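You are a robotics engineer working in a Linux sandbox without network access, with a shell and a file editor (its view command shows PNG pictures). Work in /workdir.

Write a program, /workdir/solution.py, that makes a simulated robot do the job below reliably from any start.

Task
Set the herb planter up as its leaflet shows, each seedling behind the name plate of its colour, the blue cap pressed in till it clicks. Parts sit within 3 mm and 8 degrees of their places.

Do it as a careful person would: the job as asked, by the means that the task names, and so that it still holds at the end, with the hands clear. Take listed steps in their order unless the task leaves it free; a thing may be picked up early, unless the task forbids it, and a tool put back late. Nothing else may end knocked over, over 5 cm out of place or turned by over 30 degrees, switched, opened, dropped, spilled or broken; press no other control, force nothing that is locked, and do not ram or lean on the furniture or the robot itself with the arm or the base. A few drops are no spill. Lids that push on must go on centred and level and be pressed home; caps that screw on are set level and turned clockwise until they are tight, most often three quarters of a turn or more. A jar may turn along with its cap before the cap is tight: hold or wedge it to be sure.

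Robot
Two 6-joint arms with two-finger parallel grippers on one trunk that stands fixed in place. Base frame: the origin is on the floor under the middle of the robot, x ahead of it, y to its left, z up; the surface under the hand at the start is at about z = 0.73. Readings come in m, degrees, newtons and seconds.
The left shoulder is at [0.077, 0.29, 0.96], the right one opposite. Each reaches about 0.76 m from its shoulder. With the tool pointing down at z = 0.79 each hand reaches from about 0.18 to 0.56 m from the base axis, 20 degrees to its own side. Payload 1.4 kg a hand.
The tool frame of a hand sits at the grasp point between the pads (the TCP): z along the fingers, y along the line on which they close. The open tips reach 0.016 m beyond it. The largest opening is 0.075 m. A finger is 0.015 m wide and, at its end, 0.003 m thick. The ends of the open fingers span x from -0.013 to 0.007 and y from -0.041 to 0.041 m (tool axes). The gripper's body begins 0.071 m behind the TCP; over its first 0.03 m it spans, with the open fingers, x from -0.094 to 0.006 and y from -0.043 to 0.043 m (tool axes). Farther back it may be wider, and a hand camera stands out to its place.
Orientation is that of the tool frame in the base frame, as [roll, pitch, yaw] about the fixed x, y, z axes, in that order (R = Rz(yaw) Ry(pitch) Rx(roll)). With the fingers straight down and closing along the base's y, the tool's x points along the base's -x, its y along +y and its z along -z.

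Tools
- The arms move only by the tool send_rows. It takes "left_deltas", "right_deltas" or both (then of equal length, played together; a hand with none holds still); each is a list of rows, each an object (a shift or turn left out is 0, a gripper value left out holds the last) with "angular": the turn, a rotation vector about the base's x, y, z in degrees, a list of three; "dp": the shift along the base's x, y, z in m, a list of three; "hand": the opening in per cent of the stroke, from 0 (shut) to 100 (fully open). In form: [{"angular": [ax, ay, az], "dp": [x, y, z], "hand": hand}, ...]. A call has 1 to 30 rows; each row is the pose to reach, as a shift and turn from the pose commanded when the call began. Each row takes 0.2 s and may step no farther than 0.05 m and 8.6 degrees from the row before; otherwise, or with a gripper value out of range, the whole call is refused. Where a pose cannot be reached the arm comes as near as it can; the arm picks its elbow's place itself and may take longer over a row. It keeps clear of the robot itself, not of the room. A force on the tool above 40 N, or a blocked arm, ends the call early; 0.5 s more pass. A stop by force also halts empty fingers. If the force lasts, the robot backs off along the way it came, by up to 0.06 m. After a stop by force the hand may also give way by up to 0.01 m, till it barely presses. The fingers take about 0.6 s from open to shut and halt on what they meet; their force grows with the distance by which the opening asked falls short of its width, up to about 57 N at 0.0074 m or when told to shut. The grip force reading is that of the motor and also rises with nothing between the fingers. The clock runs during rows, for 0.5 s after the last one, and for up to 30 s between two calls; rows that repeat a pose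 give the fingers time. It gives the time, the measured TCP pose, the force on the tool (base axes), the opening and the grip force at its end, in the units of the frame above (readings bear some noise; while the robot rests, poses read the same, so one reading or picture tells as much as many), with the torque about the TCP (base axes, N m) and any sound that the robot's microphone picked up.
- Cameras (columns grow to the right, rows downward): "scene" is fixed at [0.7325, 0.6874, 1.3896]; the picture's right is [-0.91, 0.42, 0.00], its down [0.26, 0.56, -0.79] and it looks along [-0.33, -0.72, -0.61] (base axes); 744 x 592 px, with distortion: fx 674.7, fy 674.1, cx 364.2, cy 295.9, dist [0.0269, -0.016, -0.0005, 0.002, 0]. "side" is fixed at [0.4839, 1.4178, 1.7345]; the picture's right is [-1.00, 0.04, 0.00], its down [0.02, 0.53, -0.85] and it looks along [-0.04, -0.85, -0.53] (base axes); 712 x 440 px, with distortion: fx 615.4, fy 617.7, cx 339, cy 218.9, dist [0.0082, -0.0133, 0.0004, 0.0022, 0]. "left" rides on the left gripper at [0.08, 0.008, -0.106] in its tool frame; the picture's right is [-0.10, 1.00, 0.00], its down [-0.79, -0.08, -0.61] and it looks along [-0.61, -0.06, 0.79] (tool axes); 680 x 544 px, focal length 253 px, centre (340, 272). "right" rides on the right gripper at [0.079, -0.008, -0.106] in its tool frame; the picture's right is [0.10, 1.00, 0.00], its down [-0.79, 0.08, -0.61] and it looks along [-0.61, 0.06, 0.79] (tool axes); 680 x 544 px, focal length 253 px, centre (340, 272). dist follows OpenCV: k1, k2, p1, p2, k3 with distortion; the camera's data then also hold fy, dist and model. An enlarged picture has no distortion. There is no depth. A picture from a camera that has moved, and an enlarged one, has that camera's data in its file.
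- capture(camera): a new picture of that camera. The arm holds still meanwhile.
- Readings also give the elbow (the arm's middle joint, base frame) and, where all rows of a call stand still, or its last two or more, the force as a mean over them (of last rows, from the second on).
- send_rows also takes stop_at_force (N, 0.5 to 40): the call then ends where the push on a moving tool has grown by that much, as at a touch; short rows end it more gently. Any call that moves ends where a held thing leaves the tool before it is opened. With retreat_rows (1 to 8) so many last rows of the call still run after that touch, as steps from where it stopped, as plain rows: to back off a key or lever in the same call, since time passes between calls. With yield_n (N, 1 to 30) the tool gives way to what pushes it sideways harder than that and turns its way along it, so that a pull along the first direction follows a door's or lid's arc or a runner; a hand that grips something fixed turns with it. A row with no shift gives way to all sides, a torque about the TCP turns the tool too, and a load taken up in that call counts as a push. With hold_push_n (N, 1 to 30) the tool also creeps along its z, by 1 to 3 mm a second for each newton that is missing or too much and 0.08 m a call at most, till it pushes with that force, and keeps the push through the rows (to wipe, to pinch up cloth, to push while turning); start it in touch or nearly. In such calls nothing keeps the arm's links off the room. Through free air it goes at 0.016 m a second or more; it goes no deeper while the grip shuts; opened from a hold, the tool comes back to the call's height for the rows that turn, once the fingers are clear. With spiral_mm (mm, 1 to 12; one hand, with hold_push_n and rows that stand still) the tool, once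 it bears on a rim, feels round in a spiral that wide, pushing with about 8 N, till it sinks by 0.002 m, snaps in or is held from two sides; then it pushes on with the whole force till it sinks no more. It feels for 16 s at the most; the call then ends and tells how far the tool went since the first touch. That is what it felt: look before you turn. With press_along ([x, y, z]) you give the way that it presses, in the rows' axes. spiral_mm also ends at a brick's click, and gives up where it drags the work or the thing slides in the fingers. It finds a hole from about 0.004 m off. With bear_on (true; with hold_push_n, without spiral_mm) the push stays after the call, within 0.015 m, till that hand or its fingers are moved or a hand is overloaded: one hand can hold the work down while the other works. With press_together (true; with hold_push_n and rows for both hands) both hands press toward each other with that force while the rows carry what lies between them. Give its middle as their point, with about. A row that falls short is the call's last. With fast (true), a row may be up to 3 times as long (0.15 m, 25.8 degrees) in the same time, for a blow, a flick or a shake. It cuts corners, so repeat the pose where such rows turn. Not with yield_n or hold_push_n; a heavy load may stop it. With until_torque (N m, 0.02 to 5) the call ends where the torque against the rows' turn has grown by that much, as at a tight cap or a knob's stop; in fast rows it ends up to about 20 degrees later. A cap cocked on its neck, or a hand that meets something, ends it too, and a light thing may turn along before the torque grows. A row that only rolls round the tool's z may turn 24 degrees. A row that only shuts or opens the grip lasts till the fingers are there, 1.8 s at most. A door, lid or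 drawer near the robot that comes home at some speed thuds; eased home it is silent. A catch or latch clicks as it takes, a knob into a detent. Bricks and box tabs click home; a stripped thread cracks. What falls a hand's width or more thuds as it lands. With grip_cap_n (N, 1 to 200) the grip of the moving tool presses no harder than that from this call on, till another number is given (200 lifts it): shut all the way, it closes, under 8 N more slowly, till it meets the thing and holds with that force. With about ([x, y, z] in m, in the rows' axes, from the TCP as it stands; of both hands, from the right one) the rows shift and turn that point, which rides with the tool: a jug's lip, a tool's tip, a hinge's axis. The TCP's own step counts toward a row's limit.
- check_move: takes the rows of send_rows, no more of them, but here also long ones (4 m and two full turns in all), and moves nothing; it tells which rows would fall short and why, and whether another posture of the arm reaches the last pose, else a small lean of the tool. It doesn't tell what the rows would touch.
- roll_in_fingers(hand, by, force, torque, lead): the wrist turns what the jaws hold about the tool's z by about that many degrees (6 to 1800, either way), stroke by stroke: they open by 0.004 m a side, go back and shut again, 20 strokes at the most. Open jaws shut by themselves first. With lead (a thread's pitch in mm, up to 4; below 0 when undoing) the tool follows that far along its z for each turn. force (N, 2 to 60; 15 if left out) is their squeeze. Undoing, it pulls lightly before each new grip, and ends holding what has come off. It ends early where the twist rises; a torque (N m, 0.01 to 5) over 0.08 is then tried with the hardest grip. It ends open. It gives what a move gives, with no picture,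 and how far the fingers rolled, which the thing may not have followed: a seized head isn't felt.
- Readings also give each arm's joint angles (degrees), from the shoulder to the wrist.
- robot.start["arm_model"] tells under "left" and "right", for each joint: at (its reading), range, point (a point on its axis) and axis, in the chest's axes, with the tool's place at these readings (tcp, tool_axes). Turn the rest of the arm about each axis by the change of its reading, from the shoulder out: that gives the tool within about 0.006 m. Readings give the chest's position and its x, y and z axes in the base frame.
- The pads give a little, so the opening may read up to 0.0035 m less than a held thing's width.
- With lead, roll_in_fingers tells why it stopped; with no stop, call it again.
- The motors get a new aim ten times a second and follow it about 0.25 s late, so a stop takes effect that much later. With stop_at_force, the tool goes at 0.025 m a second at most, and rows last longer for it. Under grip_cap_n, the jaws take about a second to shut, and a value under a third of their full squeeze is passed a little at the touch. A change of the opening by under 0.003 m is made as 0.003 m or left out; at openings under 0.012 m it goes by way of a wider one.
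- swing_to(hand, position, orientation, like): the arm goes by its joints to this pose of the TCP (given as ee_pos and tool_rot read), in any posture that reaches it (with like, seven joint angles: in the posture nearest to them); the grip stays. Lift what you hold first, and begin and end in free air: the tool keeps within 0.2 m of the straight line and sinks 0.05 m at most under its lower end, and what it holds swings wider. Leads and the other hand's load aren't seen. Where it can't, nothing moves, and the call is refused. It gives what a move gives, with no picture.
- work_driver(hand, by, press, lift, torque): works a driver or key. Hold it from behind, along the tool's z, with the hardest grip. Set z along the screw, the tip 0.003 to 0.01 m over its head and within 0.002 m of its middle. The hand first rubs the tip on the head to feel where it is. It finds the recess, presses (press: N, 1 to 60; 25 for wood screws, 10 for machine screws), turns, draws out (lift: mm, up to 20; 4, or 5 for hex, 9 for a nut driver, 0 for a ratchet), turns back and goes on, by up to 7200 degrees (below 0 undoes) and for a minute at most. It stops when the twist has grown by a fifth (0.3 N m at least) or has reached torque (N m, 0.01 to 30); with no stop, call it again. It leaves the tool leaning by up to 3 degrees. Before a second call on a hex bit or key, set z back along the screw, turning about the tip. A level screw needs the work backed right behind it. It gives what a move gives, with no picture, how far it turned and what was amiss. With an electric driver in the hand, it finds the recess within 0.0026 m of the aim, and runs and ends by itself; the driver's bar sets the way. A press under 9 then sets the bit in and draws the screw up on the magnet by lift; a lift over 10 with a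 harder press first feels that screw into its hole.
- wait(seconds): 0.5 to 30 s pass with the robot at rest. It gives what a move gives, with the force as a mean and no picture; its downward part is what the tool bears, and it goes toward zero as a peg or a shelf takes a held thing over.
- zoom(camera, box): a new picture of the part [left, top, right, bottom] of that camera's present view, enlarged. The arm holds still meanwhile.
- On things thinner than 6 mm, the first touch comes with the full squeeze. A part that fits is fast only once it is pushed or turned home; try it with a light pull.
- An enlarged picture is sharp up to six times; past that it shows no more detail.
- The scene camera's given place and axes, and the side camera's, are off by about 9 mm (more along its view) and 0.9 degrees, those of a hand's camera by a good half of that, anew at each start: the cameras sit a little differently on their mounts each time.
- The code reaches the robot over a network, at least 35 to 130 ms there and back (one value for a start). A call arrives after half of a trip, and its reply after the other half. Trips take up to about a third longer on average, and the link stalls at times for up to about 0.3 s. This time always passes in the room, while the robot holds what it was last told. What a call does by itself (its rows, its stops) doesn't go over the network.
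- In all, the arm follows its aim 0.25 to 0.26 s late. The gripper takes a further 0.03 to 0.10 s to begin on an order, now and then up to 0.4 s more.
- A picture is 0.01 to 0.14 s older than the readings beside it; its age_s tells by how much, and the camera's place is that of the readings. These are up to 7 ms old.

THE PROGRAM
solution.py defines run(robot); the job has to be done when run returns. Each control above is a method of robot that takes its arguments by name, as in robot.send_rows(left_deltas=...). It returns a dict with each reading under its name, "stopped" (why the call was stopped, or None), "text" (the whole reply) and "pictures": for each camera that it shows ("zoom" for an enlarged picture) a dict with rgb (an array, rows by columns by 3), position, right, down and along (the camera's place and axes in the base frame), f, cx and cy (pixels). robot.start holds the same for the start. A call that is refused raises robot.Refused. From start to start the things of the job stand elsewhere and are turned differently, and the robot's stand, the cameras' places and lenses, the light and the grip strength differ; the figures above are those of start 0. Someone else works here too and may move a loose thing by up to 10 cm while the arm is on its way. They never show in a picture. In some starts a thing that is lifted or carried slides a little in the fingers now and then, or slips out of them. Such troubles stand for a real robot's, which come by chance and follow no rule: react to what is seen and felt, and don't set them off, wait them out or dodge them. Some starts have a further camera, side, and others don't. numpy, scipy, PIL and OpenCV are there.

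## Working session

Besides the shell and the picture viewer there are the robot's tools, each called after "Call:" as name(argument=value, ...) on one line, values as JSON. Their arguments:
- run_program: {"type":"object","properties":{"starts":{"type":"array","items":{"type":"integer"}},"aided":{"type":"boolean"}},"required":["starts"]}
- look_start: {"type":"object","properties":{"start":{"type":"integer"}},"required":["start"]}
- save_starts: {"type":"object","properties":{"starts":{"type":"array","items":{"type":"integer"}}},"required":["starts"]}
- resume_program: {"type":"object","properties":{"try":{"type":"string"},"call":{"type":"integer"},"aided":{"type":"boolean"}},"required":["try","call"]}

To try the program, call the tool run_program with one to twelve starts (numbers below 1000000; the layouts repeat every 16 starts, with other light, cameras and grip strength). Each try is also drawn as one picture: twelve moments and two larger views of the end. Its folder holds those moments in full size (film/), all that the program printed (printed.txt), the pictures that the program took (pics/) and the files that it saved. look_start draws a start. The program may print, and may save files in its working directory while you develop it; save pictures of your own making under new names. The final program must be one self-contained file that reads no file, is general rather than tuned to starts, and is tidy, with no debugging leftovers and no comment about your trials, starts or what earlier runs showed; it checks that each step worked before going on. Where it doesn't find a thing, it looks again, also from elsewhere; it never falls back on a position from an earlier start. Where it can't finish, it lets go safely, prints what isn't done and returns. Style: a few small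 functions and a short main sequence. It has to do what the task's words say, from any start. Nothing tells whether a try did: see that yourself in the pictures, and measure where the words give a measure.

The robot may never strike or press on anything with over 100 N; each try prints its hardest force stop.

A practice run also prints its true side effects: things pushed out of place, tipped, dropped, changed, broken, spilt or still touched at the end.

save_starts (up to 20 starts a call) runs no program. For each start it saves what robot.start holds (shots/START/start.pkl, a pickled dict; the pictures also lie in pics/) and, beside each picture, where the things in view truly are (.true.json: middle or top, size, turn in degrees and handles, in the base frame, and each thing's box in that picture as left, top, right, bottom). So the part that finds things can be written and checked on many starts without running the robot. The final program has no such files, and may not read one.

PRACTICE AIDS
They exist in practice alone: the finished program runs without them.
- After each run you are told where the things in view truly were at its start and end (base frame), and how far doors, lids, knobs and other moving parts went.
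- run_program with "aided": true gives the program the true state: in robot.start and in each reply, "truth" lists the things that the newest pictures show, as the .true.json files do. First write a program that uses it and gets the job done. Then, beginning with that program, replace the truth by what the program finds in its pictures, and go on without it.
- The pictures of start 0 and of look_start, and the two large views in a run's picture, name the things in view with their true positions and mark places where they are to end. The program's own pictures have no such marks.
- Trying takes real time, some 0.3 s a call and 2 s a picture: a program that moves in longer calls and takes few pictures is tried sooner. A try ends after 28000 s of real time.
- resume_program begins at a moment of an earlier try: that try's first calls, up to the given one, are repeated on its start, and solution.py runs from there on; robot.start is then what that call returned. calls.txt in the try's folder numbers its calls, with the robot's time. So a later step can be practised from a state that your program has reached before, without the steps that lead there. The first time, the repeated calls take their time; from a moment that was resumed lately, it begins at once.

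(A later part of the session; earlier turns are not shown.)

```bash
cd /workdir; cat dev/p1_shapes.py; cat dev/devlog.py dev/exp.py tmp/stub.py
```

```text
import itertools
from contextlib import contextmanager

import cv2
import numpy as np
from scipy.spatial.transform import Rotation

# ---------------------------------------------------------------- geometry (mm and degrees)

TABLE = 730.0


def pose(p=(0, 0, 0), R=np.eye(3)):
    T = np.eye(4)
    T[:3, :3], T[:3, 3] = R, p
    return T


def turn(*v):
    """Rotation matrix of a rotation vector."""
    return cv2.Rodrigues(np.radians(np.array(v, float)))[0]


def angles(R):
    """Rotation vector of a rotation matrix."""
    return Rotation.from_matrix(R[:3, :3]).as_rotvec(degrees=True)


def twist(x):
    return pose(x[:3], turn(*x[3:]))


def untwist(T):
    return np.r_[T[:3, 3], angles(T)]


def inv(T):
    return pose(-T[:3, :3].T @ T[:3, 3], T[:3, :3].T)


def put(T, P):
    return P @ T[:3, :3].T + T[:3, 3]


def raised(T, dz):
    return pose((0, 0, dz)) @ T


def norm(v):
    return np.linalg.norm(v, axis=-1)


def grid(*axes):
    return np.array(list(itertools.product(*axes)), float)


def box_dist(P, lo, hi):
    q = np.maximum(np.array(lo, float) - P, P - np.array(hi, float))
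    deepest = np.maximum(np.maximum(q[..., 0], q[..., 1]), q[..., 2])
    return norm(np.maximum(q, 0)) + np.minimum(deepest, 0)


def line(a, b, n):
    """n edge samples, each a point and its direction."""
    a, b = np.array(a, float), np.array(b, float)
    return np.hstack([a + (np.arange(n)[:, None] + .5) / n * (b - a), np.tile((b - a) / norm(b - a), (n, 1))])


def ring(r, z, x=0, n=28):
    a = np.arange(n) * 2 * np.pi / n
    return np.stack([x + r * np.cos(a), r * np.sin(a), z + 0 * a, -np.sin(a), np.cos(a), 0 * a], 1)


def rectangle(x0, x1, y0, y1, z, nx, ny, cut):
    return np.vstack([line((x0 + cut, y, z), (x1 - cut, y, z), nx) for y in (y0, y1)]
                     + [line((x, y0 + cut, z), (x, y1 - cut, z), ny) for x in (x0, x1)])


def box_edges(lo, hi, n):
    return np.vstack([rectangle(lo[0], hi[0], lo[1], hi[1], z, n[0], n[1], .5) for z in (lo[2], hi[2])]
                     + [line((x, y, lo[2]), (x, y, hi[2]), n[2]) for x in (lo[0], hi[0]) for y in (lo[1], hi[1])])


def box_skin(lo, hi, step):
    P = grid(*[np.linspace(a, b, int(np.ceil((b - a) / step)) + 1) for a, b in zip(lo, hi)])
    return P[box_dist(P, lo, hi) > -1e-6]


# ---------------------------------------------------------------- the shapes of the kit
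# A shape has bounds (lo, hi), a distance function, the edges seen from an eye and skin points.

CUP_X, CAP_X, STICK_X, SLOT_Y = (-92, -28, 36), 86, 116, -54
FLOOR_Z, SLOT_Z, RIM_Z, LID_Z = 8, 18, 62, (7.8, 16)


class Block:
    def __init__(self, lo, hi, samples=(10, 4, 6)):
        self.lo, self.hi = np.array(lo, float), np.array(hi, float)
        self.lines, self.skin = box_edges(lo, hi, samples), box_skin(lo, hi, 8)
        self.painted = grid(*[np.linspace(a, b, 7)[1:-1] for a, b in zip(lo[:2], hi[:2])], hi[2:])

    def dist(self, P):
        return box_dist(P, self.lo, self.hi)

    def edges(self, eye):
        return self.lines


class Lid(Block):
    HOLES = [(x, 21) for x in CUP_X] + [(CAP_X, 10.25), (STICK_X, 4.45)]

    def __init__(self):
        super().__init__((-135, -29, LID_Z[0]), (135, 29, LID_Z[1]), (26, 8, 2))
        self.lines = np.vstack([self.lines] + [ring(r, z, x, 24) for x, r in self.HOLES for z in LID_Z])
        top = grid(np.arange(-131, 132, 9), (-25, -13, 0, 13, 25), [LID_Z[1]])
        self.painted = top[self.dist(top - (0, 0, 4)) < -2]

    def dist(self, P):
        holes = [r - np.hypot(P[..., 0] - x, P[..., 1]) for x, r in self.HOLES]
        return np.max([super().dist(P)] + holes, 0)


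class Rack(Block):
    def __init__(self):
        super().__init__((-110, -20, 0), (110, 20, 16))
        self.lines = np.vstack([box_edges((-110, -20, 0), (110, 20, 6), (12, 4, 1))]
                               + [box_edges((-110, y, 6), (110, y + 9.2, 16), (12, 2, 2)) for y in (-11.9, 2.7)])
        self.painted = np.vstack([grid(range(-100, 101, 10), (-y, y), [z]) for y, z in ((7, 16), (16, 6))])

    def dist(self, P):
        folded = np.concatenate([np.abs(P[..., :2]), P[..., 2:]], -1)
        return np.minimum(box_dist(P, (-110, -20, 0), (110, 20, 6)), box_dist(folded, (-110, 2.7, 0), (110, 11.9, 16)))


class Trough:
    """Its origin lies under the middle of the tub; x runs to the right and y to the back."""
    lo, hi = np.array([-140., -66, 0]), np.array([140., 38, RIM_Z])
    sharp = np.vstack([rectangle(-135, 135, -28, 28, FLOOR_Z, 20, 6, 6)]
                      + [rectangle(x - 26.6, x + 26.6, SLOT_Y - 6.8, SLOT_Y + 6.8, FLOOR_Z, 5, 3, .7) for x in CUP_X]
                      + [rectangle(x + s * 22.6, x + s * 26.6, SLOT_Y - 2.6, SLOT_Y + 2.6, SLOT_Z, 1, 4, 0)
                         for x in CUP_X for s in (-1, 1)])
    rounded = [(1.8, rectangle(-133, 133, -26.3, 26.3, RIM_Z - 1.8, 22, 10, 5)),
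               (1.6, rectangle(-138.2, 138.2, -64.4, 36.5, FLOOR_Z - 1.6, 20, 12, 3)),
               (2, np.vstack([line((x, y, 12), (x, y, 57), 6) for x in (-132.3, 132.3) for y in (-25.5, 25.5)])),
               (.8, np.vstack([line((x - 21, SLOT_Y + y, SLOT_Z - .8), (x + 21, SLOT_Y + y, SLOT_Z - .8), 6)
                               for x in CUP_X for y in (-6, -3.4, 3.4, 6)]))]
    painted = np.vstack([grid(range(-120, 121, 20), (-28, -24.5, 24.5, 28), (25, 48)),
                         grid(range(-120, 121, 20), (-38, 0), [FLOOR_Z])])

    def dist(self, P):
        tub = np.maximum(box_dist(P, (-132.8, -25.8, 0), (132.8, 25.8, RIM_Z - 2.3)) - 2,
                         -box_dist(P, (-131.5, -24.8, FLOOR_Z), (131.5, 24.8, 200)))
        Q = P - (0, SLOT_Y, 0)
        Q[..., 0] -= CUP_X[1] + 64 * np.clip(np.round((Q[..., 0] - CUP_X[1]) / 64), -1, 1)
        slots = np.maximum(box_dist(Q, (-26.6, -6.6, 0), (26.6, 6.6, SLOT_Z - .2)),
                           -box_dist(Q, (-22.6, -2.7, FLOOR_Z), (22.6, 2.7, 200)))
        return np.min([tub, slots, box_dist(P, (-138, -64, 2), (138, 36, FLOOR_Z - 2)) - 2], 0)

    def edges(self, eye):
        found = [self.sharp]
        for radius, cores in self.rounded:
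            side = np.cross(cores[:, 3:], eye - cores[:, :3])
            side = np.pad(radius * side / norm(side)[:, None], ((0, 0), (0, 3)))
            found += [cores + side, cores - side]
        return np.vstack(found)


class Lathe:
    """A round part, from its profile of (radius, height) and the rings that show as edges."""

    def __init__(self, profile, rings, bore=None, plant=None, painted_from=0):
        self.profile, self.bore, self.plant = np.array(profile, float), bore, plant
        r, self.top = self.profile[:, 0].max(), profile[-1][1]
        self.lo, self.hi = np.array([-r, -r, 0]), np.array([r, r, plant or self.top])
        self.lines = np.vstack([ring(*c) for c in rings])
        heights = np.linspace(0, self.top, int(self.top / 5) + 2)
        self.skin = np.vstack([ring(self.radius(z), z, n=14)[:, :3] for z in heights]
                              + [ring(r / 2, self.top, n=6)[:, :3]] * (not plant))
        self.painted = self.skin[self.skin[:, 2] >= painted_from]

    def radius(self, z):
        return np.interp(z, self.profile[:, 1], self.profile[:, 0])

    def dist(self, P):
        r, z = np.hypot(P[..., 0], P[..., 1]), P[..., 2]
        d = np.maximum(r - self.radius(z), np.maximum(-z, z - self.top))
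        if self.bore:
            d = np.maximum(d, np.minimum(self.bore - r, z - 3))
        if self.plant:
            d = np.minimum(d, np.maximum(r - 13, np.maximum(self.top - z, z - self.plant)))
        return d

    def edges(self, eye):
        found, bearing = [self.lines], np.arctan2(eye[1], eye[0])
        for (r0, z0), (r1, z1) in zip(self.profile, self.profile[1:]):
            if z1 - z0 > 3:
                half = np.arccos(np.clip((r0 + (r1 - r0) / (z1 - z0) * (eye[2] - z0)) / max(norm(eye[:2]), 1), -1, 1))
                found += [line((r0 * np.cos(a), r0 * np.sin(a), z0), (r1 * np.cos(a), r1 * np.sin(a), z1),
                               int((z1 - z0) / 2.5) + 2) for a in (bearing - half, bearing + half)]
        return np.vstack(found)


# A finger's sections: where along the tool, how far back it reaches and how thick it is.
FINGER = [(15.5, -4, 3), (8, -11, 3.7), (0, -19, 5.1), (-10, -30, 6.9), (-20, -41, 10), (-32, -54, 15), (-45, -67, 21),
          (-57, -80, 25)]


class Hand:
    """Fingers, gripper body and wrist in the tool frame, at a given opening."""
    lo, hi = np.array([-100., -65, -190]), np.array([10., 65, 16])

    bulk = np.vstack([grid(np.linspace(-94, 7, 9), np.linspace(-45, 45, 8), [-68]),
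                      *[rectangle(-94, 7, -45, 45, z, 7, 6, 0)[:, :3] for z in (-84, -100)],
                      line((7, 0, -115), (70, 0, -115), 5)[:, :3],
                      put(pose((87, 0, -116), turn(0, -37.6, 0)), box_skin((-12, -20, -12), (12, 20, 12), 14)),
                      *[ring(36, z, -44, 10)[:, :3] for z in (-125, -160, -200)]])

    def __init__(self, gap):
        self.half = gap / 2
        self.fingers = np.array([(x, s * (self.half + y), z) for s in (-1, 1) for z, back, thick in FINGER
                                 for x in np.linspace(back, 7, 3 + int(-back / 18)) for y in (0, thick)])
        self.skin = np.vstack([self.fingers, self.bulk])

    def dist(self, P):
        x, y, z = P[..., 0], np.abs(P[..., 1]) - self.half, P[..., 2]
        finger = np.max([x - 6.5, np.interp(z, (-65, -45, -20, 0, 13), (-94, -46.4, -28.8, -15.9, -4.2)) - x,
                         -y, y - np.interp(z, (-55, -14, 13), (24.8, 7.6, 2.7)), z - 13.1, -75 - z], 0)
        wrist = np.maximum(np.hypot(x + 44, P[..., 1]) - 31, np.abs(z + 140) - 50)
        return np.min([finger, wrist, box_dist(P, (-94, -46, -100), (7, 46, -61))], 0)

    def edges(self, eye):
        found = []
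        for s in (-1, 1):
            outer = [(6.5, s * (self.half + t), z) for t, z in ((0, 13.1), (2.7, 13.1), (7.55, -14), (21, -46))]
            inner = [(x, s * self.half, z) for x, z in ((6.5, 13.1), (-4.2, 13.1), (-15.9, 0), (-28.8, -20))]
            found += [line(a, b, int(norm(np.subtract(a, b)) / 2.2) + 1)
                      for path in (outer, inner) for a, b in zip(path, path[1:])]
        return np.vstack(found)


TROUGH, LID, RACK = Trough(), Lid(), Rack()
PLATE = Block((-22, -2, 0), (22, 2, 36), (10, 4, 8))
STAND = Block((-20, -20, 0), (20, 20, 28), (6, 6, 5))
CUP = Lathe([(16.2, 0), (19, 20), (19.3, 36.3), (25.5, 36.31), (25.5, 44)],
            [(16.2, 0), (25.5, 36.3), (25.5, 44), (18.9, 44)], bore=17.5)
POT = Lathe([(13, 0), (16.3, 39), (16.3, 54.1)], [(13, 0), (16.3, 54.1)], plant=85)
CAP = Lathe([(9.3, 0), (9.9, 1.5), (9.9, 8), (13.4, 8.01), (13.4, 18.8), (12.3, 20)],
            [(9.3, 0), (13.4, 8), (13.4, 18.8), (12.3, 20)])
STICK = Lathe([(4, 0), (4, 53.8), (8, 53.81), (8, 66.5), (6.5, 68)], [(8, 53.8), (8, 66.5), (6.5, 68)],
              painted_from=54)
import sys,numpy as np,cv2,time
np.set_printoptions(suppress=True,precision=1,linewidth=200)
_N=[0]; _F=[None]; T0=time.time()
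def fmt(v): return f'{v:.2f}' if isinstance(v,(float,np.floating)) else str(v)
def log(*a,quiet=False):
    if quiet: return
    if _F[0] is None: _F[0]=open('log.txt','w')
    print(f'[{_N[0]} {time.time()-T0:.0f}s]',*map(fmt,a),file=_F[0],flush=True)
def brief(r):
    keep=[l for l in r['text'].split('\n') if not any(k in l for k in ('_ee_pos','_tool_rot','joint angles','_elbow','chest','_torque','clock','finger_gap','grasp_force','wrist_force','mean force','joints allow','stops so far'))]
    return ' | '.join(keep)[:300]
def odd(r,options):
    if 'hold_push_n' not in options and (r['stopped'] or brief(r)): log('  !',r['stopped'],brief(r),[k for k in r if 'sound' in k])
def snap(arm,views):
    import dbg
    _N[0]+=1; versus(arm)
    cv2.imwrite(f'o{_N[0]:03d}.jpg',montage([dbg.draw(v,arm.things,others=arm.things) for v in views]))
def montage(ims):
    ims=[cv2.copyMakeBorder(i[:544,:700],0,max(0,544-i.shape[0]),0,max(0,700-i.shape[1]),0) for i in ims]
    if len(ims)>4: ims=ims[1:]
    if len(ims)==3: ims.append(ims[0]*0)
    return np.hstack(ims) if len(ims)<3 else np.vstack([np.hstack(ims[:2]),np.hstack(ims[2:4])])
import pickle
_TRUTH=[]
def versus(arm):
    T=[t for l in _TRUTH[-6:] for t in (l if isinstance(l,list) else l.get('things',[]))][::-1]; out={}
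    for b in arm.things:
        c=b.world[:3,3]+b.world[:3,:3]@((b.shape.lo+b.shape.hi)/2); key=b.name.split()[0] if 'cup' in b.name else b.name.replace(' plate',' name plate')
        m=[t for t in T if key in t['name'] and np.linalg.norm(np.array(t['centre'])*1000-c)<20]
        if m: out[b.name]=(c,np.array(m[0]['centre'])*1000,m[0].get('tilt'))
    if out:
        with open('versus.pkl','ab') as f: pickle.dump((_N[0],arm.name,getattr(arm,'held',None) and arm.held.name,arm.mover.world,out),f)
    _TRUTH.clear()
class Counting:
    def __init__(self,robot,n=0): self._r,self.n,self.start,self.Refused=robot,n,robot.start,robot.Refused
    def __getattr__(self,k):
        f=getattr(self._r,k)
        def g(**kw):
            self.n+=1; r=f(**kw)
            if r.get('truth'): _TRUTH.append(r['truth'])
            return r
        return g
def _shared():
    import p1_shapes as p
    return {k:getattr(p,k) for k in 'TROUGH LID RACK PLATE STAND CUP POT CAP STICK'.split()}
def checkpoint(job,name):
    r=job.arms[0].robot; sh={id(v):k for k,v in _shared().items()}; sh[id(r)]='robot'
    if getattr(checkpoint,'n',None)==r.n: return
    checkpoint.n=r.n
    class P(pickle.Pickler):
        def persistent_id(self,o): return sh.get(id(o))
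    for e in job.eyes: e.goal=None; e.wide.pyramid=[]; e.wide.soft=None; e.wide.rgb=None
    with open(f'cp{r.n}.pkl','wb') as f: P(f).dump(job)
    log('--- call',r.n,name)
def restore(path,robot):
    sh=_shared(); sh['robot']=robot
    class U(pickle.Unpickler):
        def persistent_load(self,k): return sh[k]
    return U(open(path,'rb')).load()
import p6_job,devlog,os,re,traceback
def run(robot):
    try:
        if os.path.exists('/workdir/dev/limit.txt'):
            keep=eval(open('/workdir/dev/limit.txt').read())
            p6_job.LEAFLET[:]=[s for k,s in enumerate(p6_job.LEAFLET) if k in keep]
        if os.path.exists('/workdir/dev/noside.txt'):
            robot.start['pictures'].pop('side',None)
        if os.path.exists('/workdir/dev/resume.txt'):
            path=open('/workdir/dev/resume.txt').read().strip(); r=devlog.Counting(robot,int(re.findall(r'cp(\d+)',path)[0]))
            job=devlog.restore(path,r)
            if os.path.exists('/workdir/dev/labjob.py'):
                import labjob; return labjob.main(job)
            p6_job.main(job)
        else: p6_job.run(devlog.Counting(robot))
    except Exception:
        devlog.log(traceback.format_exc()); raise
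import sys
sys.path.insert(0,'/workdir/dev')
from exp import run
```

```bash
cd /workdir; cat dev/p2_fit.py dev/p5_find.py
```

```text
from p1_shapes import *
from devlog import log  #dbg
# ---------------------------------------------------------------- fitting shapes to pictures


class Body:
    """A thing, hand or camera: a pose on the table or on a parent body, and how far a fit may shift it."""

    def __init__(self, T, shape=None, parent=None, slack=0, name="", colour=None):
        self.T, self.shape, self.parent, self.name, self.colour = T, shape, parent, name, colour
        self.slack = np.zeros(6) + slack

    def chain(self):
        return [self] + (self.parent.chain() if self.parent else [])

    @property
    def world(self):
        return self.parent.world @ self.T if self.parent else self.T

    @property
    def held(self):
        return any(isinstance(b.shape, Hand) for b in self.chain())

    def attach(self, parent):
        self.T, self.parent = inv(parent.world) @ self.world if parent else self.world, parent


class View:
    """A picture without distortion, the camera that took it, and the bodies that may hide things in it."""

    def __init__(self, picture, camera=None, hiders=(), white=None):
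        self.rgb, self.f = picture["rgb"], picture["f"]
        self.centre = np.array([picture["cx"], picture["cy"]]) - .5
        if "dist" in picture:
            K = np.array([[self.f, 0, self.centre[0]], [0, self.f, self.centre[1]], [0, 0, 1]])
            lens = K.copy()
            lens[1, 1] = picture["fy"]
            self.rgb = cv2.undistort(self.rgb, lens, np.array(picture["dist"]), None, K)
        self.size = np.array(self.rgb.shape[1::-1])
        self.soft = cv2.GaussianBlur(self.rgb.astype(np.float32), (0, 0), .8) + 25
        self.camera, self.hiders = camera or Body(camera_pose(picture)), list(hiders)
        self.white, self.pyramid = table_colour(self.rgb) if white is None else white, []

    def maps(self, level):
        """Evidence for edges in eight directions and for each colour, halved in size `level` times."""
        if not self.pyramid:
            self.pyramid.append(np.array(edge_maps(np.log(self.soft)) + colour_maps(self.rgb / self.white)))
        while len(self.pyramid) <= level:
            self.pyramid.append(np.array([cv2.pyrDown(m) for m in self.pyramid[-1]]))
        self.pyramid[level][:, [0, -1]] = self.pyramid[level][:, :, [0, -1]] = 0
        return self.pyramid[level]

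    def evidence(self, Q, kinds, level):
        """What the maps of these kinds hold where the camera sees the points Q."""
        maps, uv = self.maps(level), self.pixels(Q)
        u, v = np.moveaxis(np.clip(uv / 2 ** level + .5, 0, np.array(maps.shape[:0:-1]) - 1).astype(int), -1, 0)
        return np.minimum(maps[kinds, v, u] * np.where(kinds < 8, 1.4 ** level, 1), 1)

    def pixels(self, Q):
        return Q[..., :2] / np.maximum(Q[..., 2:], 1) * self.f + self.centre

    def project(self, P):
        return self.pixels(put(inv(self.camera.world), P))

    def inside(self, uv, border=4):
        return (uv > border).all(-1) & (uv < self.size - 1 - border).all(-1)


HUES = {"purple": (268, 30, .17), "green": (135, 40, .15), "yellow": (50, 10, .33), "blue": (218, 16, .22),
        "red": (357, 16, .28), "wood": (31, 10, .2), "cream": (50, 30, .035)}
COLOURS = [*HUES, "black"]


def table_colour(rgb):
    pixels = rgb[::4, ::4].reshape(-1, 3)
    return np.median(pixels[pixels.min(1) >= np.percentile(pixels.min(1), 85)], 0).astype(np.float32)


def colour_maps(balanced):
    hue, sat, value = cv2.split(cv2.cvtColor(cv2.GaussianBlur(balanced, (0, 0), .8), cv2.COLOR_RGB2HSV))
    maps = [np.clip(3 - 2.5 * np.abs((hue - h + 180) % 360 - 180) / width, 0, 1) * np.clip(2.5 * sat / s - 2, 0, 1)
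            for h, width, s in HUES.values()]
    maps[-1] *= np.clip((.24 - sat) * 15, 0, 1)
    return maps + [np.clip((.46 - value) * 8, 0, 1) * np.clip((.42 - sat) * 8, 0, 1)]


def edge_maps(log):
    gx, gy = cv2.Sobel(log, -1, 1, 0) / 8, cv2.Sobel(log, -1, 0, 1) / 8
    xx, xy, yy = (cv2.GaussianBlur(cv2.transform(m, np.ones((1, 3))), (0, 0), .7) for m in (gx * gx, gx * gy, gy * gy))
    strength, direction = np.sqrt(xx + yy), np.arctan2(2 * xy, xx - yy)
    strongest = cv2.dilate(strength, np.ones((5, 5))) + 1e-6
    crest = np.clip((strength - .008) * 40, 0, 1) * np.clip(3 * strength / strongest - 1.5, 0, 1)
    return [crest * np.clip(2.2 * np.cos(direction - k * np.pi / 4) - 1, 0, 1) for k in range(8)]


def camera_pose(picture):
    axes = np.array([picture["right"], picture["down"], picture["along"]]).T
    return pose(1000 * np.array(picture["position"]), Rotation.from_matrix(axes).as_matrix())


def hidden(P, eye, shape, margin):
    """Which points the shape hides from the eye, all in the shape's frame."""
    length = norm(eye - P)
    ray = (eye - P) / length[:, None] + 1e-9
    cuts = np.stack([(shape.lo - 2 - P) / ray, (shape.hi + 2 - P) / ray])
    t, end = np.maximum(cuts.min(0).max(1), 1.), np.minimum(cuts.max(0).min(1), length - 5)
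    result, live = np.zeros(len(P), bool), np.flatnonzero(t < end)
    while len(live):
        steps = t[live, None] + np.arange(12) * 1.3
        d = shape.dist(P[live, None] + steps[..., None] * ray[live, None])
        result[live] = ((d < np.minimum(margin, .4 * steps - 1.5).clip(-.25)) & (steps < end[live, None])).any(1)
        t[live] = steps[:, -1] + np.maximum(1.3, .7 * d[:, -1])
        live = live[~result[live] & (t[live] < end[live])]
    return result


def in_sight(view, body, P, others):
    """Which of the body's points show in the view; without others, just which of them face the camera."""
    eye, W = view.camera.world[:3, 3], put(body.world, P)
    if others is None:
        return ~hidden(P, put(inv(body.world), eye), body.shape, -.25)
    seen = view.inside(view.project(W)) & (put(inv(view.camera.world), W)[:, 2] > 20)
    for other in [body] + [b for b in [*view.hiders, *others] if b is not body]:
        back = inv(other.world)
        if seen.any():
            seen[seen] = ~hidden(put(back, W[seen]), put(back, eye), other.shape, -.25 if other is body else 1.2)
    return seen


def edge_samples(view, body):
    """The body's edge points in the camera frame, their pixels and the edges' normals in the picture."""
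    T = inv(view.camera.world) @ body.world
    E = body.shape.edges(inv(T)[:3, 3])
    Q = put(T, E[:, :3])
    uv = view.pixels(Q)
    along = view.pixels(Q + E[:, 3:] @ T[:3, :3].T) - uv
    return E[:, :3], Q, uv, along[:, ::-1] * (1, -1) / (norm(along)[:, None] + 1e-9)


def find_edges(view, uv, normal, reach):
    """The offset of the likeliest edge along each normal, and how clear it is."""
    s = np.arange(-reach - 1, reach + 1.01, .5)
    profile = 0
    for k in (-2.4, -1.2, 0, 1.2, 2.4):
        at = (uv[:, None] + s[:, None] * normal[:, None] + k * normal[:, None, ::-1] * (1, -1)).astype(np.float32)
        profile += cv2.remap(view.soft, at[..., 0], at[..., 1], cv2.INTER_CUBIC, borderMode=cv2.BORDER_REPLICATE)
    g, s = norm((profile[:, 2:] - profile[:, :-2]) / profile.mean(1, keepdims=True)), s[2:-2]
    a, b, c = g[:, :-2], g[:, 1:-1], g[:, 2:]
    merit = ((b >= a) & (b > c)) * np.sqrt(np.minimum(b, .25)) * np.exp(-(s / reach) ** 2)
    best = np.arange(len(uv)), merit.argmax(1)
    a, b, c = a[best], b[best], c[best]
    offset = s[best[1]] + .25 * np.clip((a - c) / np.minimum(a - 2 * b + c, -1e-9), -1, 1)
    return offset, np.clip((b - .015) / .05, 0, 1) * (merit[best] > 0)


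def pixel_slopes(view, body, Q, normal, free):
    """How each edge sample moves along its normal as the free bodies shift and turn."""
    pull = view.f / Q[:, 2:] * np.c_[normal, -(normal * Q[:, :2]).sum(1) / Q[:, 2]]
    J = np.zeros((len(Q), len(free), 6))
    for k, b in enumerate(free):
        sign = (b in body.chain()) - (b in view.camera.chain())
        if sign:
            T = inv(b.world) @ view.camera.world
            local = pull @ T[:3, :3].T
            J[:, k] = sign * np.c_[local, np.radians(np.cross(put(T, Q), local))]
    return J.reshape(len(Q), -1)


@contextmanager
def keeping(pairs, *kept):
    """Of the bodies that these (view, body) pairs hang on, all but the kept ones go back to where they were."""
    poses = {b: b.T for view, body in pairs for b in view.camera.chain() + body.chain() if b not in kept}
    yield
    for b, T in poses.items():
        b.T = T


def fit(pairs, others=(), reaches=(8, 5, 3, 2, 2), kept=None, anchors=None):
    """Shift every body that has slack until the edges of the (view, body) pairs lie on those of the pictures.

    If some are named as kept, the rest go back to where they were. Slack counts from a body's anchor, if it has one.
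    """
    free = list({id(b): b for v, body in pairs for b in v.camera.chain() + body.chain() if b.slack.any()}.values())
    origin, seen = [(anchors or {}).get(b, b.T) for b in free], {}
    stiffness = np.maximum(np.ravel([b.slack for b in free]), 1e-4) ** -2.
    for round_, reach in enumerate(reaches):
        rows = {}
        for k, (view, body) in enumerate(pairs):
            P, Q, uv, normal = edge_samples(view, body)
            if round_ in (0, len(reaches) - 2):
                seen[k] = in_sight(view, body, P, others)
            if seen[k].any():
                Q, uv, normal = Q[seen[k]], uv[seen[k]], normal[seen[k]]
                rows[k] = (pixel_slopes(view, body, Q, normal, free), *find_edges(view, uv, normal, reach))
        if not rows or not free:
            break
        J, offset, clear = (np.concatenate(column) for column in zip(*rows.values()))
        x, dx = np.ravel([untwist(inv(T) @ b.T) for T, b in zip(origin, free)]), np.zeros(J.shape[1])
        for sharpness in (2, 2.4, 2.8, 3.2, 3.6):
            w = clear / (1 + ((offset - J @ dx) * sharpness / reach) ** 2) ** 2 / max(1, reach / 3) ** 2
            dx = np.linalg.solve(J.T @ (J * w[:, None]) + np.diag(stiffness), J.T @ (w * offset) - stiffness * x)
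        for b, step in zip(free, dx.reshape(-1, 6)):
            b.T = b.T @ twist(step)
    for b, T in zip(free, origin):
        b.T = b.T if kept is None or b in kept else T


def agreement(views, body, others):
    """How well the body's edges lie on those of the pictures: about 1 if it is there, under 0.4 if not, NaN unseen."""
    hits = []
    for view in views:
        P, Q, uv, normal = edge_samples(view, body)
        seen = in_sight(view, body, P, others)
        if seen.any():
            near = np.clip(.45 * view.f / Q[seen, 2], 1.2, 2.6)
            offset, clear = find_edges(view, uv[seen], normal[seen], 2 + int(near.mean() > 1.6))
            hits += list((np.abs(offset) < near) * clear)
    return sum(hits) / (len(hits) + 2) / (.6 if body.shape is TROUGH else .9) if len(hits) > 7 else np.nan


def certainty(views, body, others):
    """How surely the thing is there, going by its edges and its colour in the two views that show it best."""
    scores = []
    for view in views:
        P = body.shape.painted[in_sight(view, body, body.shape.painted, others)]
        if len(P) > max(3, len(body.shape.painted) / 12):
            paint = view.evidence(put(inv(view.camera.world) @ body.world, P), 8 + COLOURS.index(body.colour), 0)
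            scores.append(agreement([view], body, others) * min(1, .25 + 1.3 * paint.mean() ** .5))
    scores = sorted(score for score in scores if score >= 0)
    return np.mean(scores[-2:]) - .1 * (len(scores) < min(2, len(views))) if scores else np.nan


def marks(view, body, others, most):
    """Points of the body that show, in the camera frame, with the kind of evidence that each should meet."""
    P, Q, _, normal = edge_samples(view, body)
    kinds = np.round(np.arctan2(normal[:, 1], normal[:, 0]) * 8 / np.pi).astype(int) % 8
    found = [(Q, kinds, in_sight(view, body, P, others))]
    if body.colour:
        P = body.shape.painted
        found.append((put(inv(view.camera.world) @ body.world, P), np.full(len(P), 8 + COLOURS.index(body.colour)),
                      in_sight(view, body, P, others)))
    picks = [np.flatnonzero(seen) for _, _, seen in found]
    picks = [k[np.linspace(0, len(k) - 1, min(len(k), n)).astype(int)] for k, n in zip(picks, (most, most // 2))]
    return (np.concatenate([column[i][k] for column, k in zip(found, picks)]) for i in (0, 1))


def twists(X):
    T = np.tile(np.eye(4), (len(X), 1, 1))
    T[:, :3, :3], T[:, :3, 3] = Rotation.from_rotvec(X[:, 3:], degrees=True).as_matrix(), X[:, :3]
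    return T


def shifted(view, mover, Q, changes):
    """The camera-frame points Q after each of these changes to the mover."""
    A = inv(view.camera.world) @ mover.world
    T = (A @ (np.linalg.inv(changes) if mover in view.camera.chain() else changes) @ inv(A)).astype(np.float32)
    return Q.astype(np.float32) @ T[:, :3, :3].transpose(0, 2, 1) + T[:, None, :3, 3]


def search(pairs, mover, others=()):
    """Shift one body, well beyond its slack, to where the pairs agree best with their pictures, coarse to fine."""
    found = [(view, *marks(view, body, others, 400 // len(pairs) + 20)) for view, body in pairs]
    found = [entry for entry in found if len(entry[1])]
    if not found:
        return
    probes = twists(np.vstack([np.zeros(6), np.diag(mover.slack) / 10]))
    moves = np.hstack([view.pixels(shifted(view, mover, Q, probes)).reshape(7, -1) for view, Q, _ in found])
    metric = 100 * (moves[1:] - moves[0]) @ (moves[1:] - moves[0]).T / moves.shape[1]
    top = int(np.clip(np.log2(np.sqrt(np.trace(metric))) - .5, 1, 4))
    random = np.random.default_rng(0)
    X = random.normal(size=(2000, 6)) * random.uniform(.3, 1.8, (2000, 1)) * (mover.slack > 0)
    for level in [*np.repeat(range(top, 0, -1), 2), 0, 0]:
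        changes = twists(X * mover.slack)
        score = np.hstack([view.evidence(shifted(view, mover, Q, changes), kinds, level) for view, Q, kinds in found])
        X = X[np.argsort(.002 * (X ** 2).sum(1) - score.mean(1))[:30]]
        steps = random.multivariate_normal(np.zeros(6), np.linalg.inv(metric * 3 / 4 ** level + 2 * np.eye(6)), 600)
        X = np.vstack([X, np.tile(X, (20, 1)) + steps * (mover.slack > 0)])
    mover.T = mover.T @ twist(X[0] * mover.slack)


def best_of(tries):
    return max(tries, key=lambda entry: entry[0])[1]


def showing(views, body, others, count=3):
    """The body's mean agreement in the views that show it best; 0 where none shows it."""
    scores = sorted(score for score in (agreement([view], body, others) for view in views) if score >= 0)
    return np.mean(scores[-count:] or 0)


def refind(views, body, mover, slack, others):
    """Search for a better pose of the body by shifting the mover, and keep it if it is clearly better."""
    pairs, kept, tries = [(view, body) for view in views], mover.slack, []
    for wide in (False, True):
        mover.slack = slack if wide else kept
        if wide:
            search(pairs, mover, others)
        fit(pairs, others, (4, 3, 2), [mover])
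        tries.append((np.nan_to_num(agreement(views, body, others)) - .08 * wide, mover.T))
    log("refind", body.name, tries[0][0], tries[1][0] + .08, untwist(inv(tries[0][1]) @ tries[1][1]))  #dbg
    mover.T, mover.slack = best_of(tries), kept


def realign(views, trough, others):
    """A fit of the trough can be off by a wall's thickness along its length, so try it from both sides too."""
    pairs, tries = [(view, b) for view in views for b in others if trough in b.chain()], []
    for shift in (0, -4, 4):
        with keeping(pairs):
            trough.T = start = trough.T @ pose((shift, 0, 0))
            fit(pairs, others, (3, 2))
            tries.append((showing(views, trough, others, len(views)) - .02 * bool(shift), start))
    log("realign", np.array([100 * t[0] for t in tries]).round(), quiet=tries[0][0] > max(t[0] for t in tries[1:]) + .04)  #dbg
    trough.T = best_of(tries)
from p4_arm import *
# ---------------------------------------------------------------- finding things on the table

HERBS = {"basil": "purple", "chives": "green", "thyme": "yellow"}
LEAFLET = [[f"{herb} plate" for herb in HERBS], ["lid"], ["cap"], ["dipstick"], ["cup 1", "cup 2", "cup 3"],
           [f"{herb} seedling" for herb in HERBS]]
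# For each kind of part: how deep it goes into its seat and its play there.
DEPTH = {PLATE: 10, LID: 7.2, CAP: 6.7, STICK: 52, CUP: 35.8, POT: 40}
PLAY = {PLATE: .6, LID: 1, CAP: .3, STICK: .7, CUP: 2, POT: 2.3}
CUP_RIM_Z = LID_Z[1] + CUP.top - DEPTH[CUP]
SETTLED = np.array([1, 1, .5, .5, .5, 1])  # the slack of a part that has been seen in its seat
MIDDLE = np.array([470, 0, 750.])


class Thing(Body):
    """A thing of the kit. A part has a holder that it goes on, and its seat's mouth there."""

    def __init__(self, name, shape, colour, holder=None, mouth=None):
        super().__init__(None, shape, name=name, colour=colour)
        self.holder, self.seat, self.troubles = holder, holder and raised(pose(mouth), -DEPTH[shape]), 0

    @property
    def home(self):
        return self.holder.world @ self.seat


def new_kit():
    """The things by name, in the order in which they are looked for."""
    trough = Thing("trough", TROUGH, "cream")
    lid = Thing("lid", LID, "wood", trough, (0, 0, RIM_Z))
    cups = [Thing(f"cup {k + 1}", CUP, "black", lid, (x, 0, LID_Z[1])) for k, x in enumerate(CUP_X)]
    pots = [Thing(f"{herb} seedling", POT, HERBS[herb], lid, (x, 0, CUP_RIM_Z)) for herb, x in zip(HERBS, CUP_X)]
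    plates = [Thing(f"{herb} plate", PLATE, HERBS[herb], trough, (x, SLOT_Y, SLOT_Z)) for herb, x in zip(HERBS, CUP_X)]
    things = [trough, lid, Thing("rack", RACK, "wood"), Thing("cap", CAP, "blue", lid, (CAP_X, 0, LID_Z[1])),
              Thing("dipstick", STICK, "red", lid, (STICK_X, 0, LID_Z[1])), Thing("dipstick block", STAND, "wood")]
    return {thing.name: thing for thing in things + cups + pots + plates}


def table_slack(shape, shift=2):
    return shift * np.array([1, 1, 0, 0, 0, 0 if isinstance(shape, Lathe) else 70 / norm(shape.hi[:2] + 40)])


def seat_slack(shape):
    return np.array([1.5, .6, 3, 3, 7, 1] if shape is PLATE else [PLAY[shape]] * 2 + [3, 3, 3, 1])


def places(body, kit, known):
    """Where such a thing can stand: rough poses, each with the shifts to try from it and their step."""
    rack, stick = kit["rack"], kit["dipstick"]
    if body.shape is PLATE:
        return [(raised(rack.world, 6), grid(range(-90, 91, 4), [0], [0]) @ rack.world[:3, :3].T, 4)] * (rack in known)
    if body.shape is STAND:
        return [(pose((*stick.world[:2, 3], TABLE), turn(0, 0, spin)), np.zeros((1, 3)), 4)
                for spin in range(0, 90, 10)] * (stick in known)
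    spins, step = {TROUGH: (360, 9), LID: (360, 9), RACK: (180, 9)}.get(body.shape, (1, 4.5))
    shifts = grid(*[np.arange(-90, 90, step)] * 2, [0])
    middles = list(grid(range(220, 761, 180), range(-360, 361, 180), [TABLE + 6 * (body.shape is STICK)]))
    middles += [body.home[:3, 3]] if body.shape is LID and body.T is not None and body.holder in known else []
    return [(pose(middle, turn(0, 0, spin)), shifts, step) for middle in middles for spin in range(0, spins, 8)]


def scan(views, body, places, known):
    """The likeliest poses of the thing, from a coarse look at every place."""
    found = []
    for body.T, shifts, step in places:
        scores = []
        for view in views:
            back = inv(view.camera.world)
            Q, kinds = marks(view, body, None, 60)
            level = int(np.clip(np.log2(step * view.f / norm(put(back, body.T[:3, 3]))) - .5, 0, 4))
            evidence = view.evidence((Q + (shifts @ back[:3, :3].T)[:, None]).astype(np.float32), kinds, level)
            scores.append(np.sqrt(evidence[:, kinds < 8].mean(1) * (evidence[:, kinds >= 8].mean(1) + .02)))
        score = np.mean(scores, 0)
        found += [(score[k], pose(shifts[k]) @ body.T) for k in np.argsort(-score)[:3000 // len(places)]]
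    picked = []
    for _, T in sorted(found, key=lambda entry: -entry[0]):
        if len(picked) < 8 and all(norm(T[:3, 3] - U[:3, 3]) > 25 or T[:3, 0] @ U[:3, 0] < .9 for U in picked):
            picked += [] if taken(body, T, known) else [T]
    return picked


def rate(views, body, others):
    """The thing's certainty when each camera may give a little."""
    pairs = [(view, body) for view in views]
    with keeping(pairs):
        fit(pairs, others, (3, 2))
        return certainty(views, body, others)


def taken(body, T, known):
    """Whether the middle of the thing, at the pose T, would lie within another one."""
    middle = put(T, (body.shape.lo + body.shape.hi) / 2)
    return any(box_dist(put(inv(b.world), middle), b.shape.lo, b.shape.hi) < 4
               for b in known if b.shape is not STICK and body not in b.chain())


def in_seat(views, part, known):
    """Whether the part shows at its seat. It is then left there, in the pose that fits best."""
    part.T, part.parent, part.slack = part.seat, part.holder, seat_slack(part.shape)
    refind(views, part, part, part.slack, known)
    part.slack = np.minimum(part.slack, SETTLED)
    log("seat", part.name, rate(views, part, known))  #dbg
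    return rate(views, part, known) > .8


def find(views, body, kit, known):
    """Look for a thing at its seat and all over the table, and add it to the known ones if it is there."""
    if body.T is not None and body.holder in known and in_seat(views, body, known):
        return known.append(body)
    least = {POT: .84, TROUGH: .95}.get(body.shape, .7)  # a jar is much like a pot, the leaflet's foot like a trough
    best, body.parent = (least, None), None
    tried = []  #dbg
    for body.T in scan(views, body, places(body, kit, known), known):
        body.slack = table_slack(body.shape, 6)
        search([(view, body) for view in views], body, known)
        sure = rate(views, body, known)
        tried.append(f"{sure:.2f}@{body.T[0, 3]:.0f},{body.T[1, 3]:.0f}")  #dbg
        if sure > best[0] and not taken(body, body.T, known):
            best = sure, body.T
        if best[0] > max(.9, least + .1):
            break
    log("find", body.name, len(views), best[0], *tried)  #dbg
    if best[1] is not None:
        body.T, body.slack = best[1], table_slack(body.shape)
        known.append(body)


def adjust(views, known, anchors, shift=None):
    """Fit the cameras and all known things together. With a shift, things may move that far on the table."""
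    slacks = {body: body.slack for body in known}
    for body in known:
        body.slack = table_slack(body.shape, shift) if shift else body.slack
    fit([(view, b) for view in views for b in known if not b.held], known, (4, 3, 3, 2, 2), anchors=anchors)
    for body, slack in slacks.items():
        body.slack = slack


def take_stock(sights, kit, known):
    """Bring the known things up to date from one new view of each eye."""
    first, anchors, views = not known, {eye.mover: eye.mover.T for eye, _ in sights}, []
    for eye, view in sights:
        if not known or eye.doubt <= 2 or eye.register(view, 1 + first):
            views.append(view)
            adjust(views, known, anchors, 40 * first)
        for body in kit.values():
            if first and len(known) < 6 and body not in known and body.shape is not TROUGH:  # too faint for one view
                find(views, body, kit, known)
                adjust(views, known, anchors, 40)
    for body in [b for b in kit.values() if not b.held]:
        if body in known and not any(b.name and b not in known for b in body.chain()):
            least = .8 if body.shape in (TROUGH, LID) else .6  # long things also fit partly where they are not
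            if certainty(views, body, known) < least + .1:
                refind(views, body, body, 2 * body.slack + np.array([0, 0, 3, 0, 2, 0]) * (body.shape is LID), known)
            if not certainty(views, body, known) < least:
                continue
        if body in known:
            log("lost", body.name, certainty(views, body, known))  #dbg
            known.remove(body)
        find(views, body, kit, known)
    adjust(views, known, anchors, 10 * first)
    for eye, view in sights:
        if view in views and known:
            eye.trust()
    snap(eye, views)  #dbg
```

```bash
cd /workdir; ls runs | tail -8; grep -n "call\|TROUBLE\|noose\|final\|rest" runs/058_start271/log.txt | cut -c1-200 | head -70
```

```text
057_start266
057_start268
057_start269
057_start270
057_start271
058_start261
058_start263
058_start271
18:[1 59s] --- call 18 thyme plate
19:[1 60s] thyme plate right final width 4 depth 10 [ 47.4 495.9 -17.2 161.5  -3.1  -6.8] [ 37.8 436.2 -15.2 161.5  -3.   -6.6]
44:[9 136s] --- call 81 basil plate
45:[9 137s] basil plate left final width 4 depth 10 [-50.4 418.8 -23.5 180.6   0.   74. ] [-33.  487.2 -21.5 180.6   0.  101.4]
63:[16 199s] --- call 138 chives plate
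64:[16 199s] chives plate left final width 4 depth 10 [-16.9 428.1 -19.7 180.6   1.  -72.5] [-29.7 493.6 -17.7 180.6   1.  -74.9]
86:[22 255s] --- call 190 lid
87:[22 270s] lid right final width 58 depth 7 [ 20.  524.5 -35.1 162.   -5.5 -15.1] [ 30.8 440.9  19.7 161.8  -4.9 -13.3]
105:[30 330s] --- call 249 cap
106:[30 331s] cap right final width 27 depth 6 [ 54.4 280.8 -33.5 178.8  -1.2 -35.5] [ 29.9 449.6  30.3 178.8  -1.2  -0.1]
122:[37 387s] --- call 300 dipstick
123:[37 387s] dipstick right final width 16 depth 7 [ 49.4 394.8  19.3 179.   -1.    1.5] [ 29.5 420.3  32.  179.   -0.9  -6.4]
138:[43 448s] --- call 347 cup 2
139:[43 449s] cup 2 left final width 51.40 depth 9 [-13.8 463.7 -11.8 155.8  -0.2  -2.3] [-36.4 503.6  23.  155.7   0.4  -1. ]
156:[49 520s] --- call 398 cup 1
157:[49 520s] cup 1 left final width 51.40 depth 9 [ -8.2 501.6 -11.5 148.9   2.7   2.5] [-31.  498.9  23.3 150.2  -8.9 -17.2]
175:[56 592s] --- call 451 cup 3
176:[56 592s] cup 3 left final width 51.40 depth 2 [-18.  602.8 -66.8 115.   -4.8  -3.3] [-29.9 430.1 -32.  128.1  47.9  29.4]
183:[60 623s] TROUBLE the fingers missed the cup 3
186:[61 639s] --- call 485 cup 3
187:[61 640s] TROUBLE the cup 3 is out of reach
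188:[62 652s] --- call 493 cup 3
189:[62 653s] TROUBLE the cup 3 is out of reach
190:[63 663s] --- call 501 cup 3
191:[63 664s] TROUBLE the cup 3 is out of reach
192:[64 676s] --- call 509 cup 3
193:[64 677s] TROUBLE the cup 3 is out of reach
194:[65 688s] --- call 515 cup 3
195:[65 689s] TROUBLE the cup 3 is out of reach
196:[66 700s] --- call 521 cup 3
197:[66 701s] TROUBLE the cup 3 is out of reach
198:[67 711s] --- call 525 cup 3
199:[67 712s] TROUBLE the cup 3 is out of reach
200:[68 721s] --- call 529 cup 3
201:[68 722s] TROUBLE the cup 3 is out of reach
202:[69 733s] --- call 533 cup 3
203:[69 734s] TROUBLE the cup 3 is out of reach
204:[70 742s] --- call 537 cup 3
205:[70 743s] TROUBLE the cup 3 is out of reach
206:[71 752s] --- call 541 cup 3
207:[71 753s] TROUBLE the cup 3 is out of reach
208:[72 762s] --- call 545 cup 3
209:[72 763s] TROUBLE the cup 3 is out of reach
210:[73 771s] --- call 549 cup 3
211:[73 772s] TROUBLE the cup 3 is out of reach
212:[74 779s] --- call 553 cup 3
213:[74 780s] TROUBLE the cup 3 is out of reach
214:[75 787s] --- call 557 cup 3
215:[75 788s] TROUBLE the cup 3 is out of reach
216:[76 797s] --- call 561 cup 3
217:[76 798s] TROUBLE the cup 3 is out of reach
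218:[77 806s] --- call 565 cup 3
219:[77 807s] TROUBLE the cup 3 is out of reach
220:[78 817s] --- call 569 cup 3
221:[78 818s] TROUBLE the cup 3 is out of reach
```

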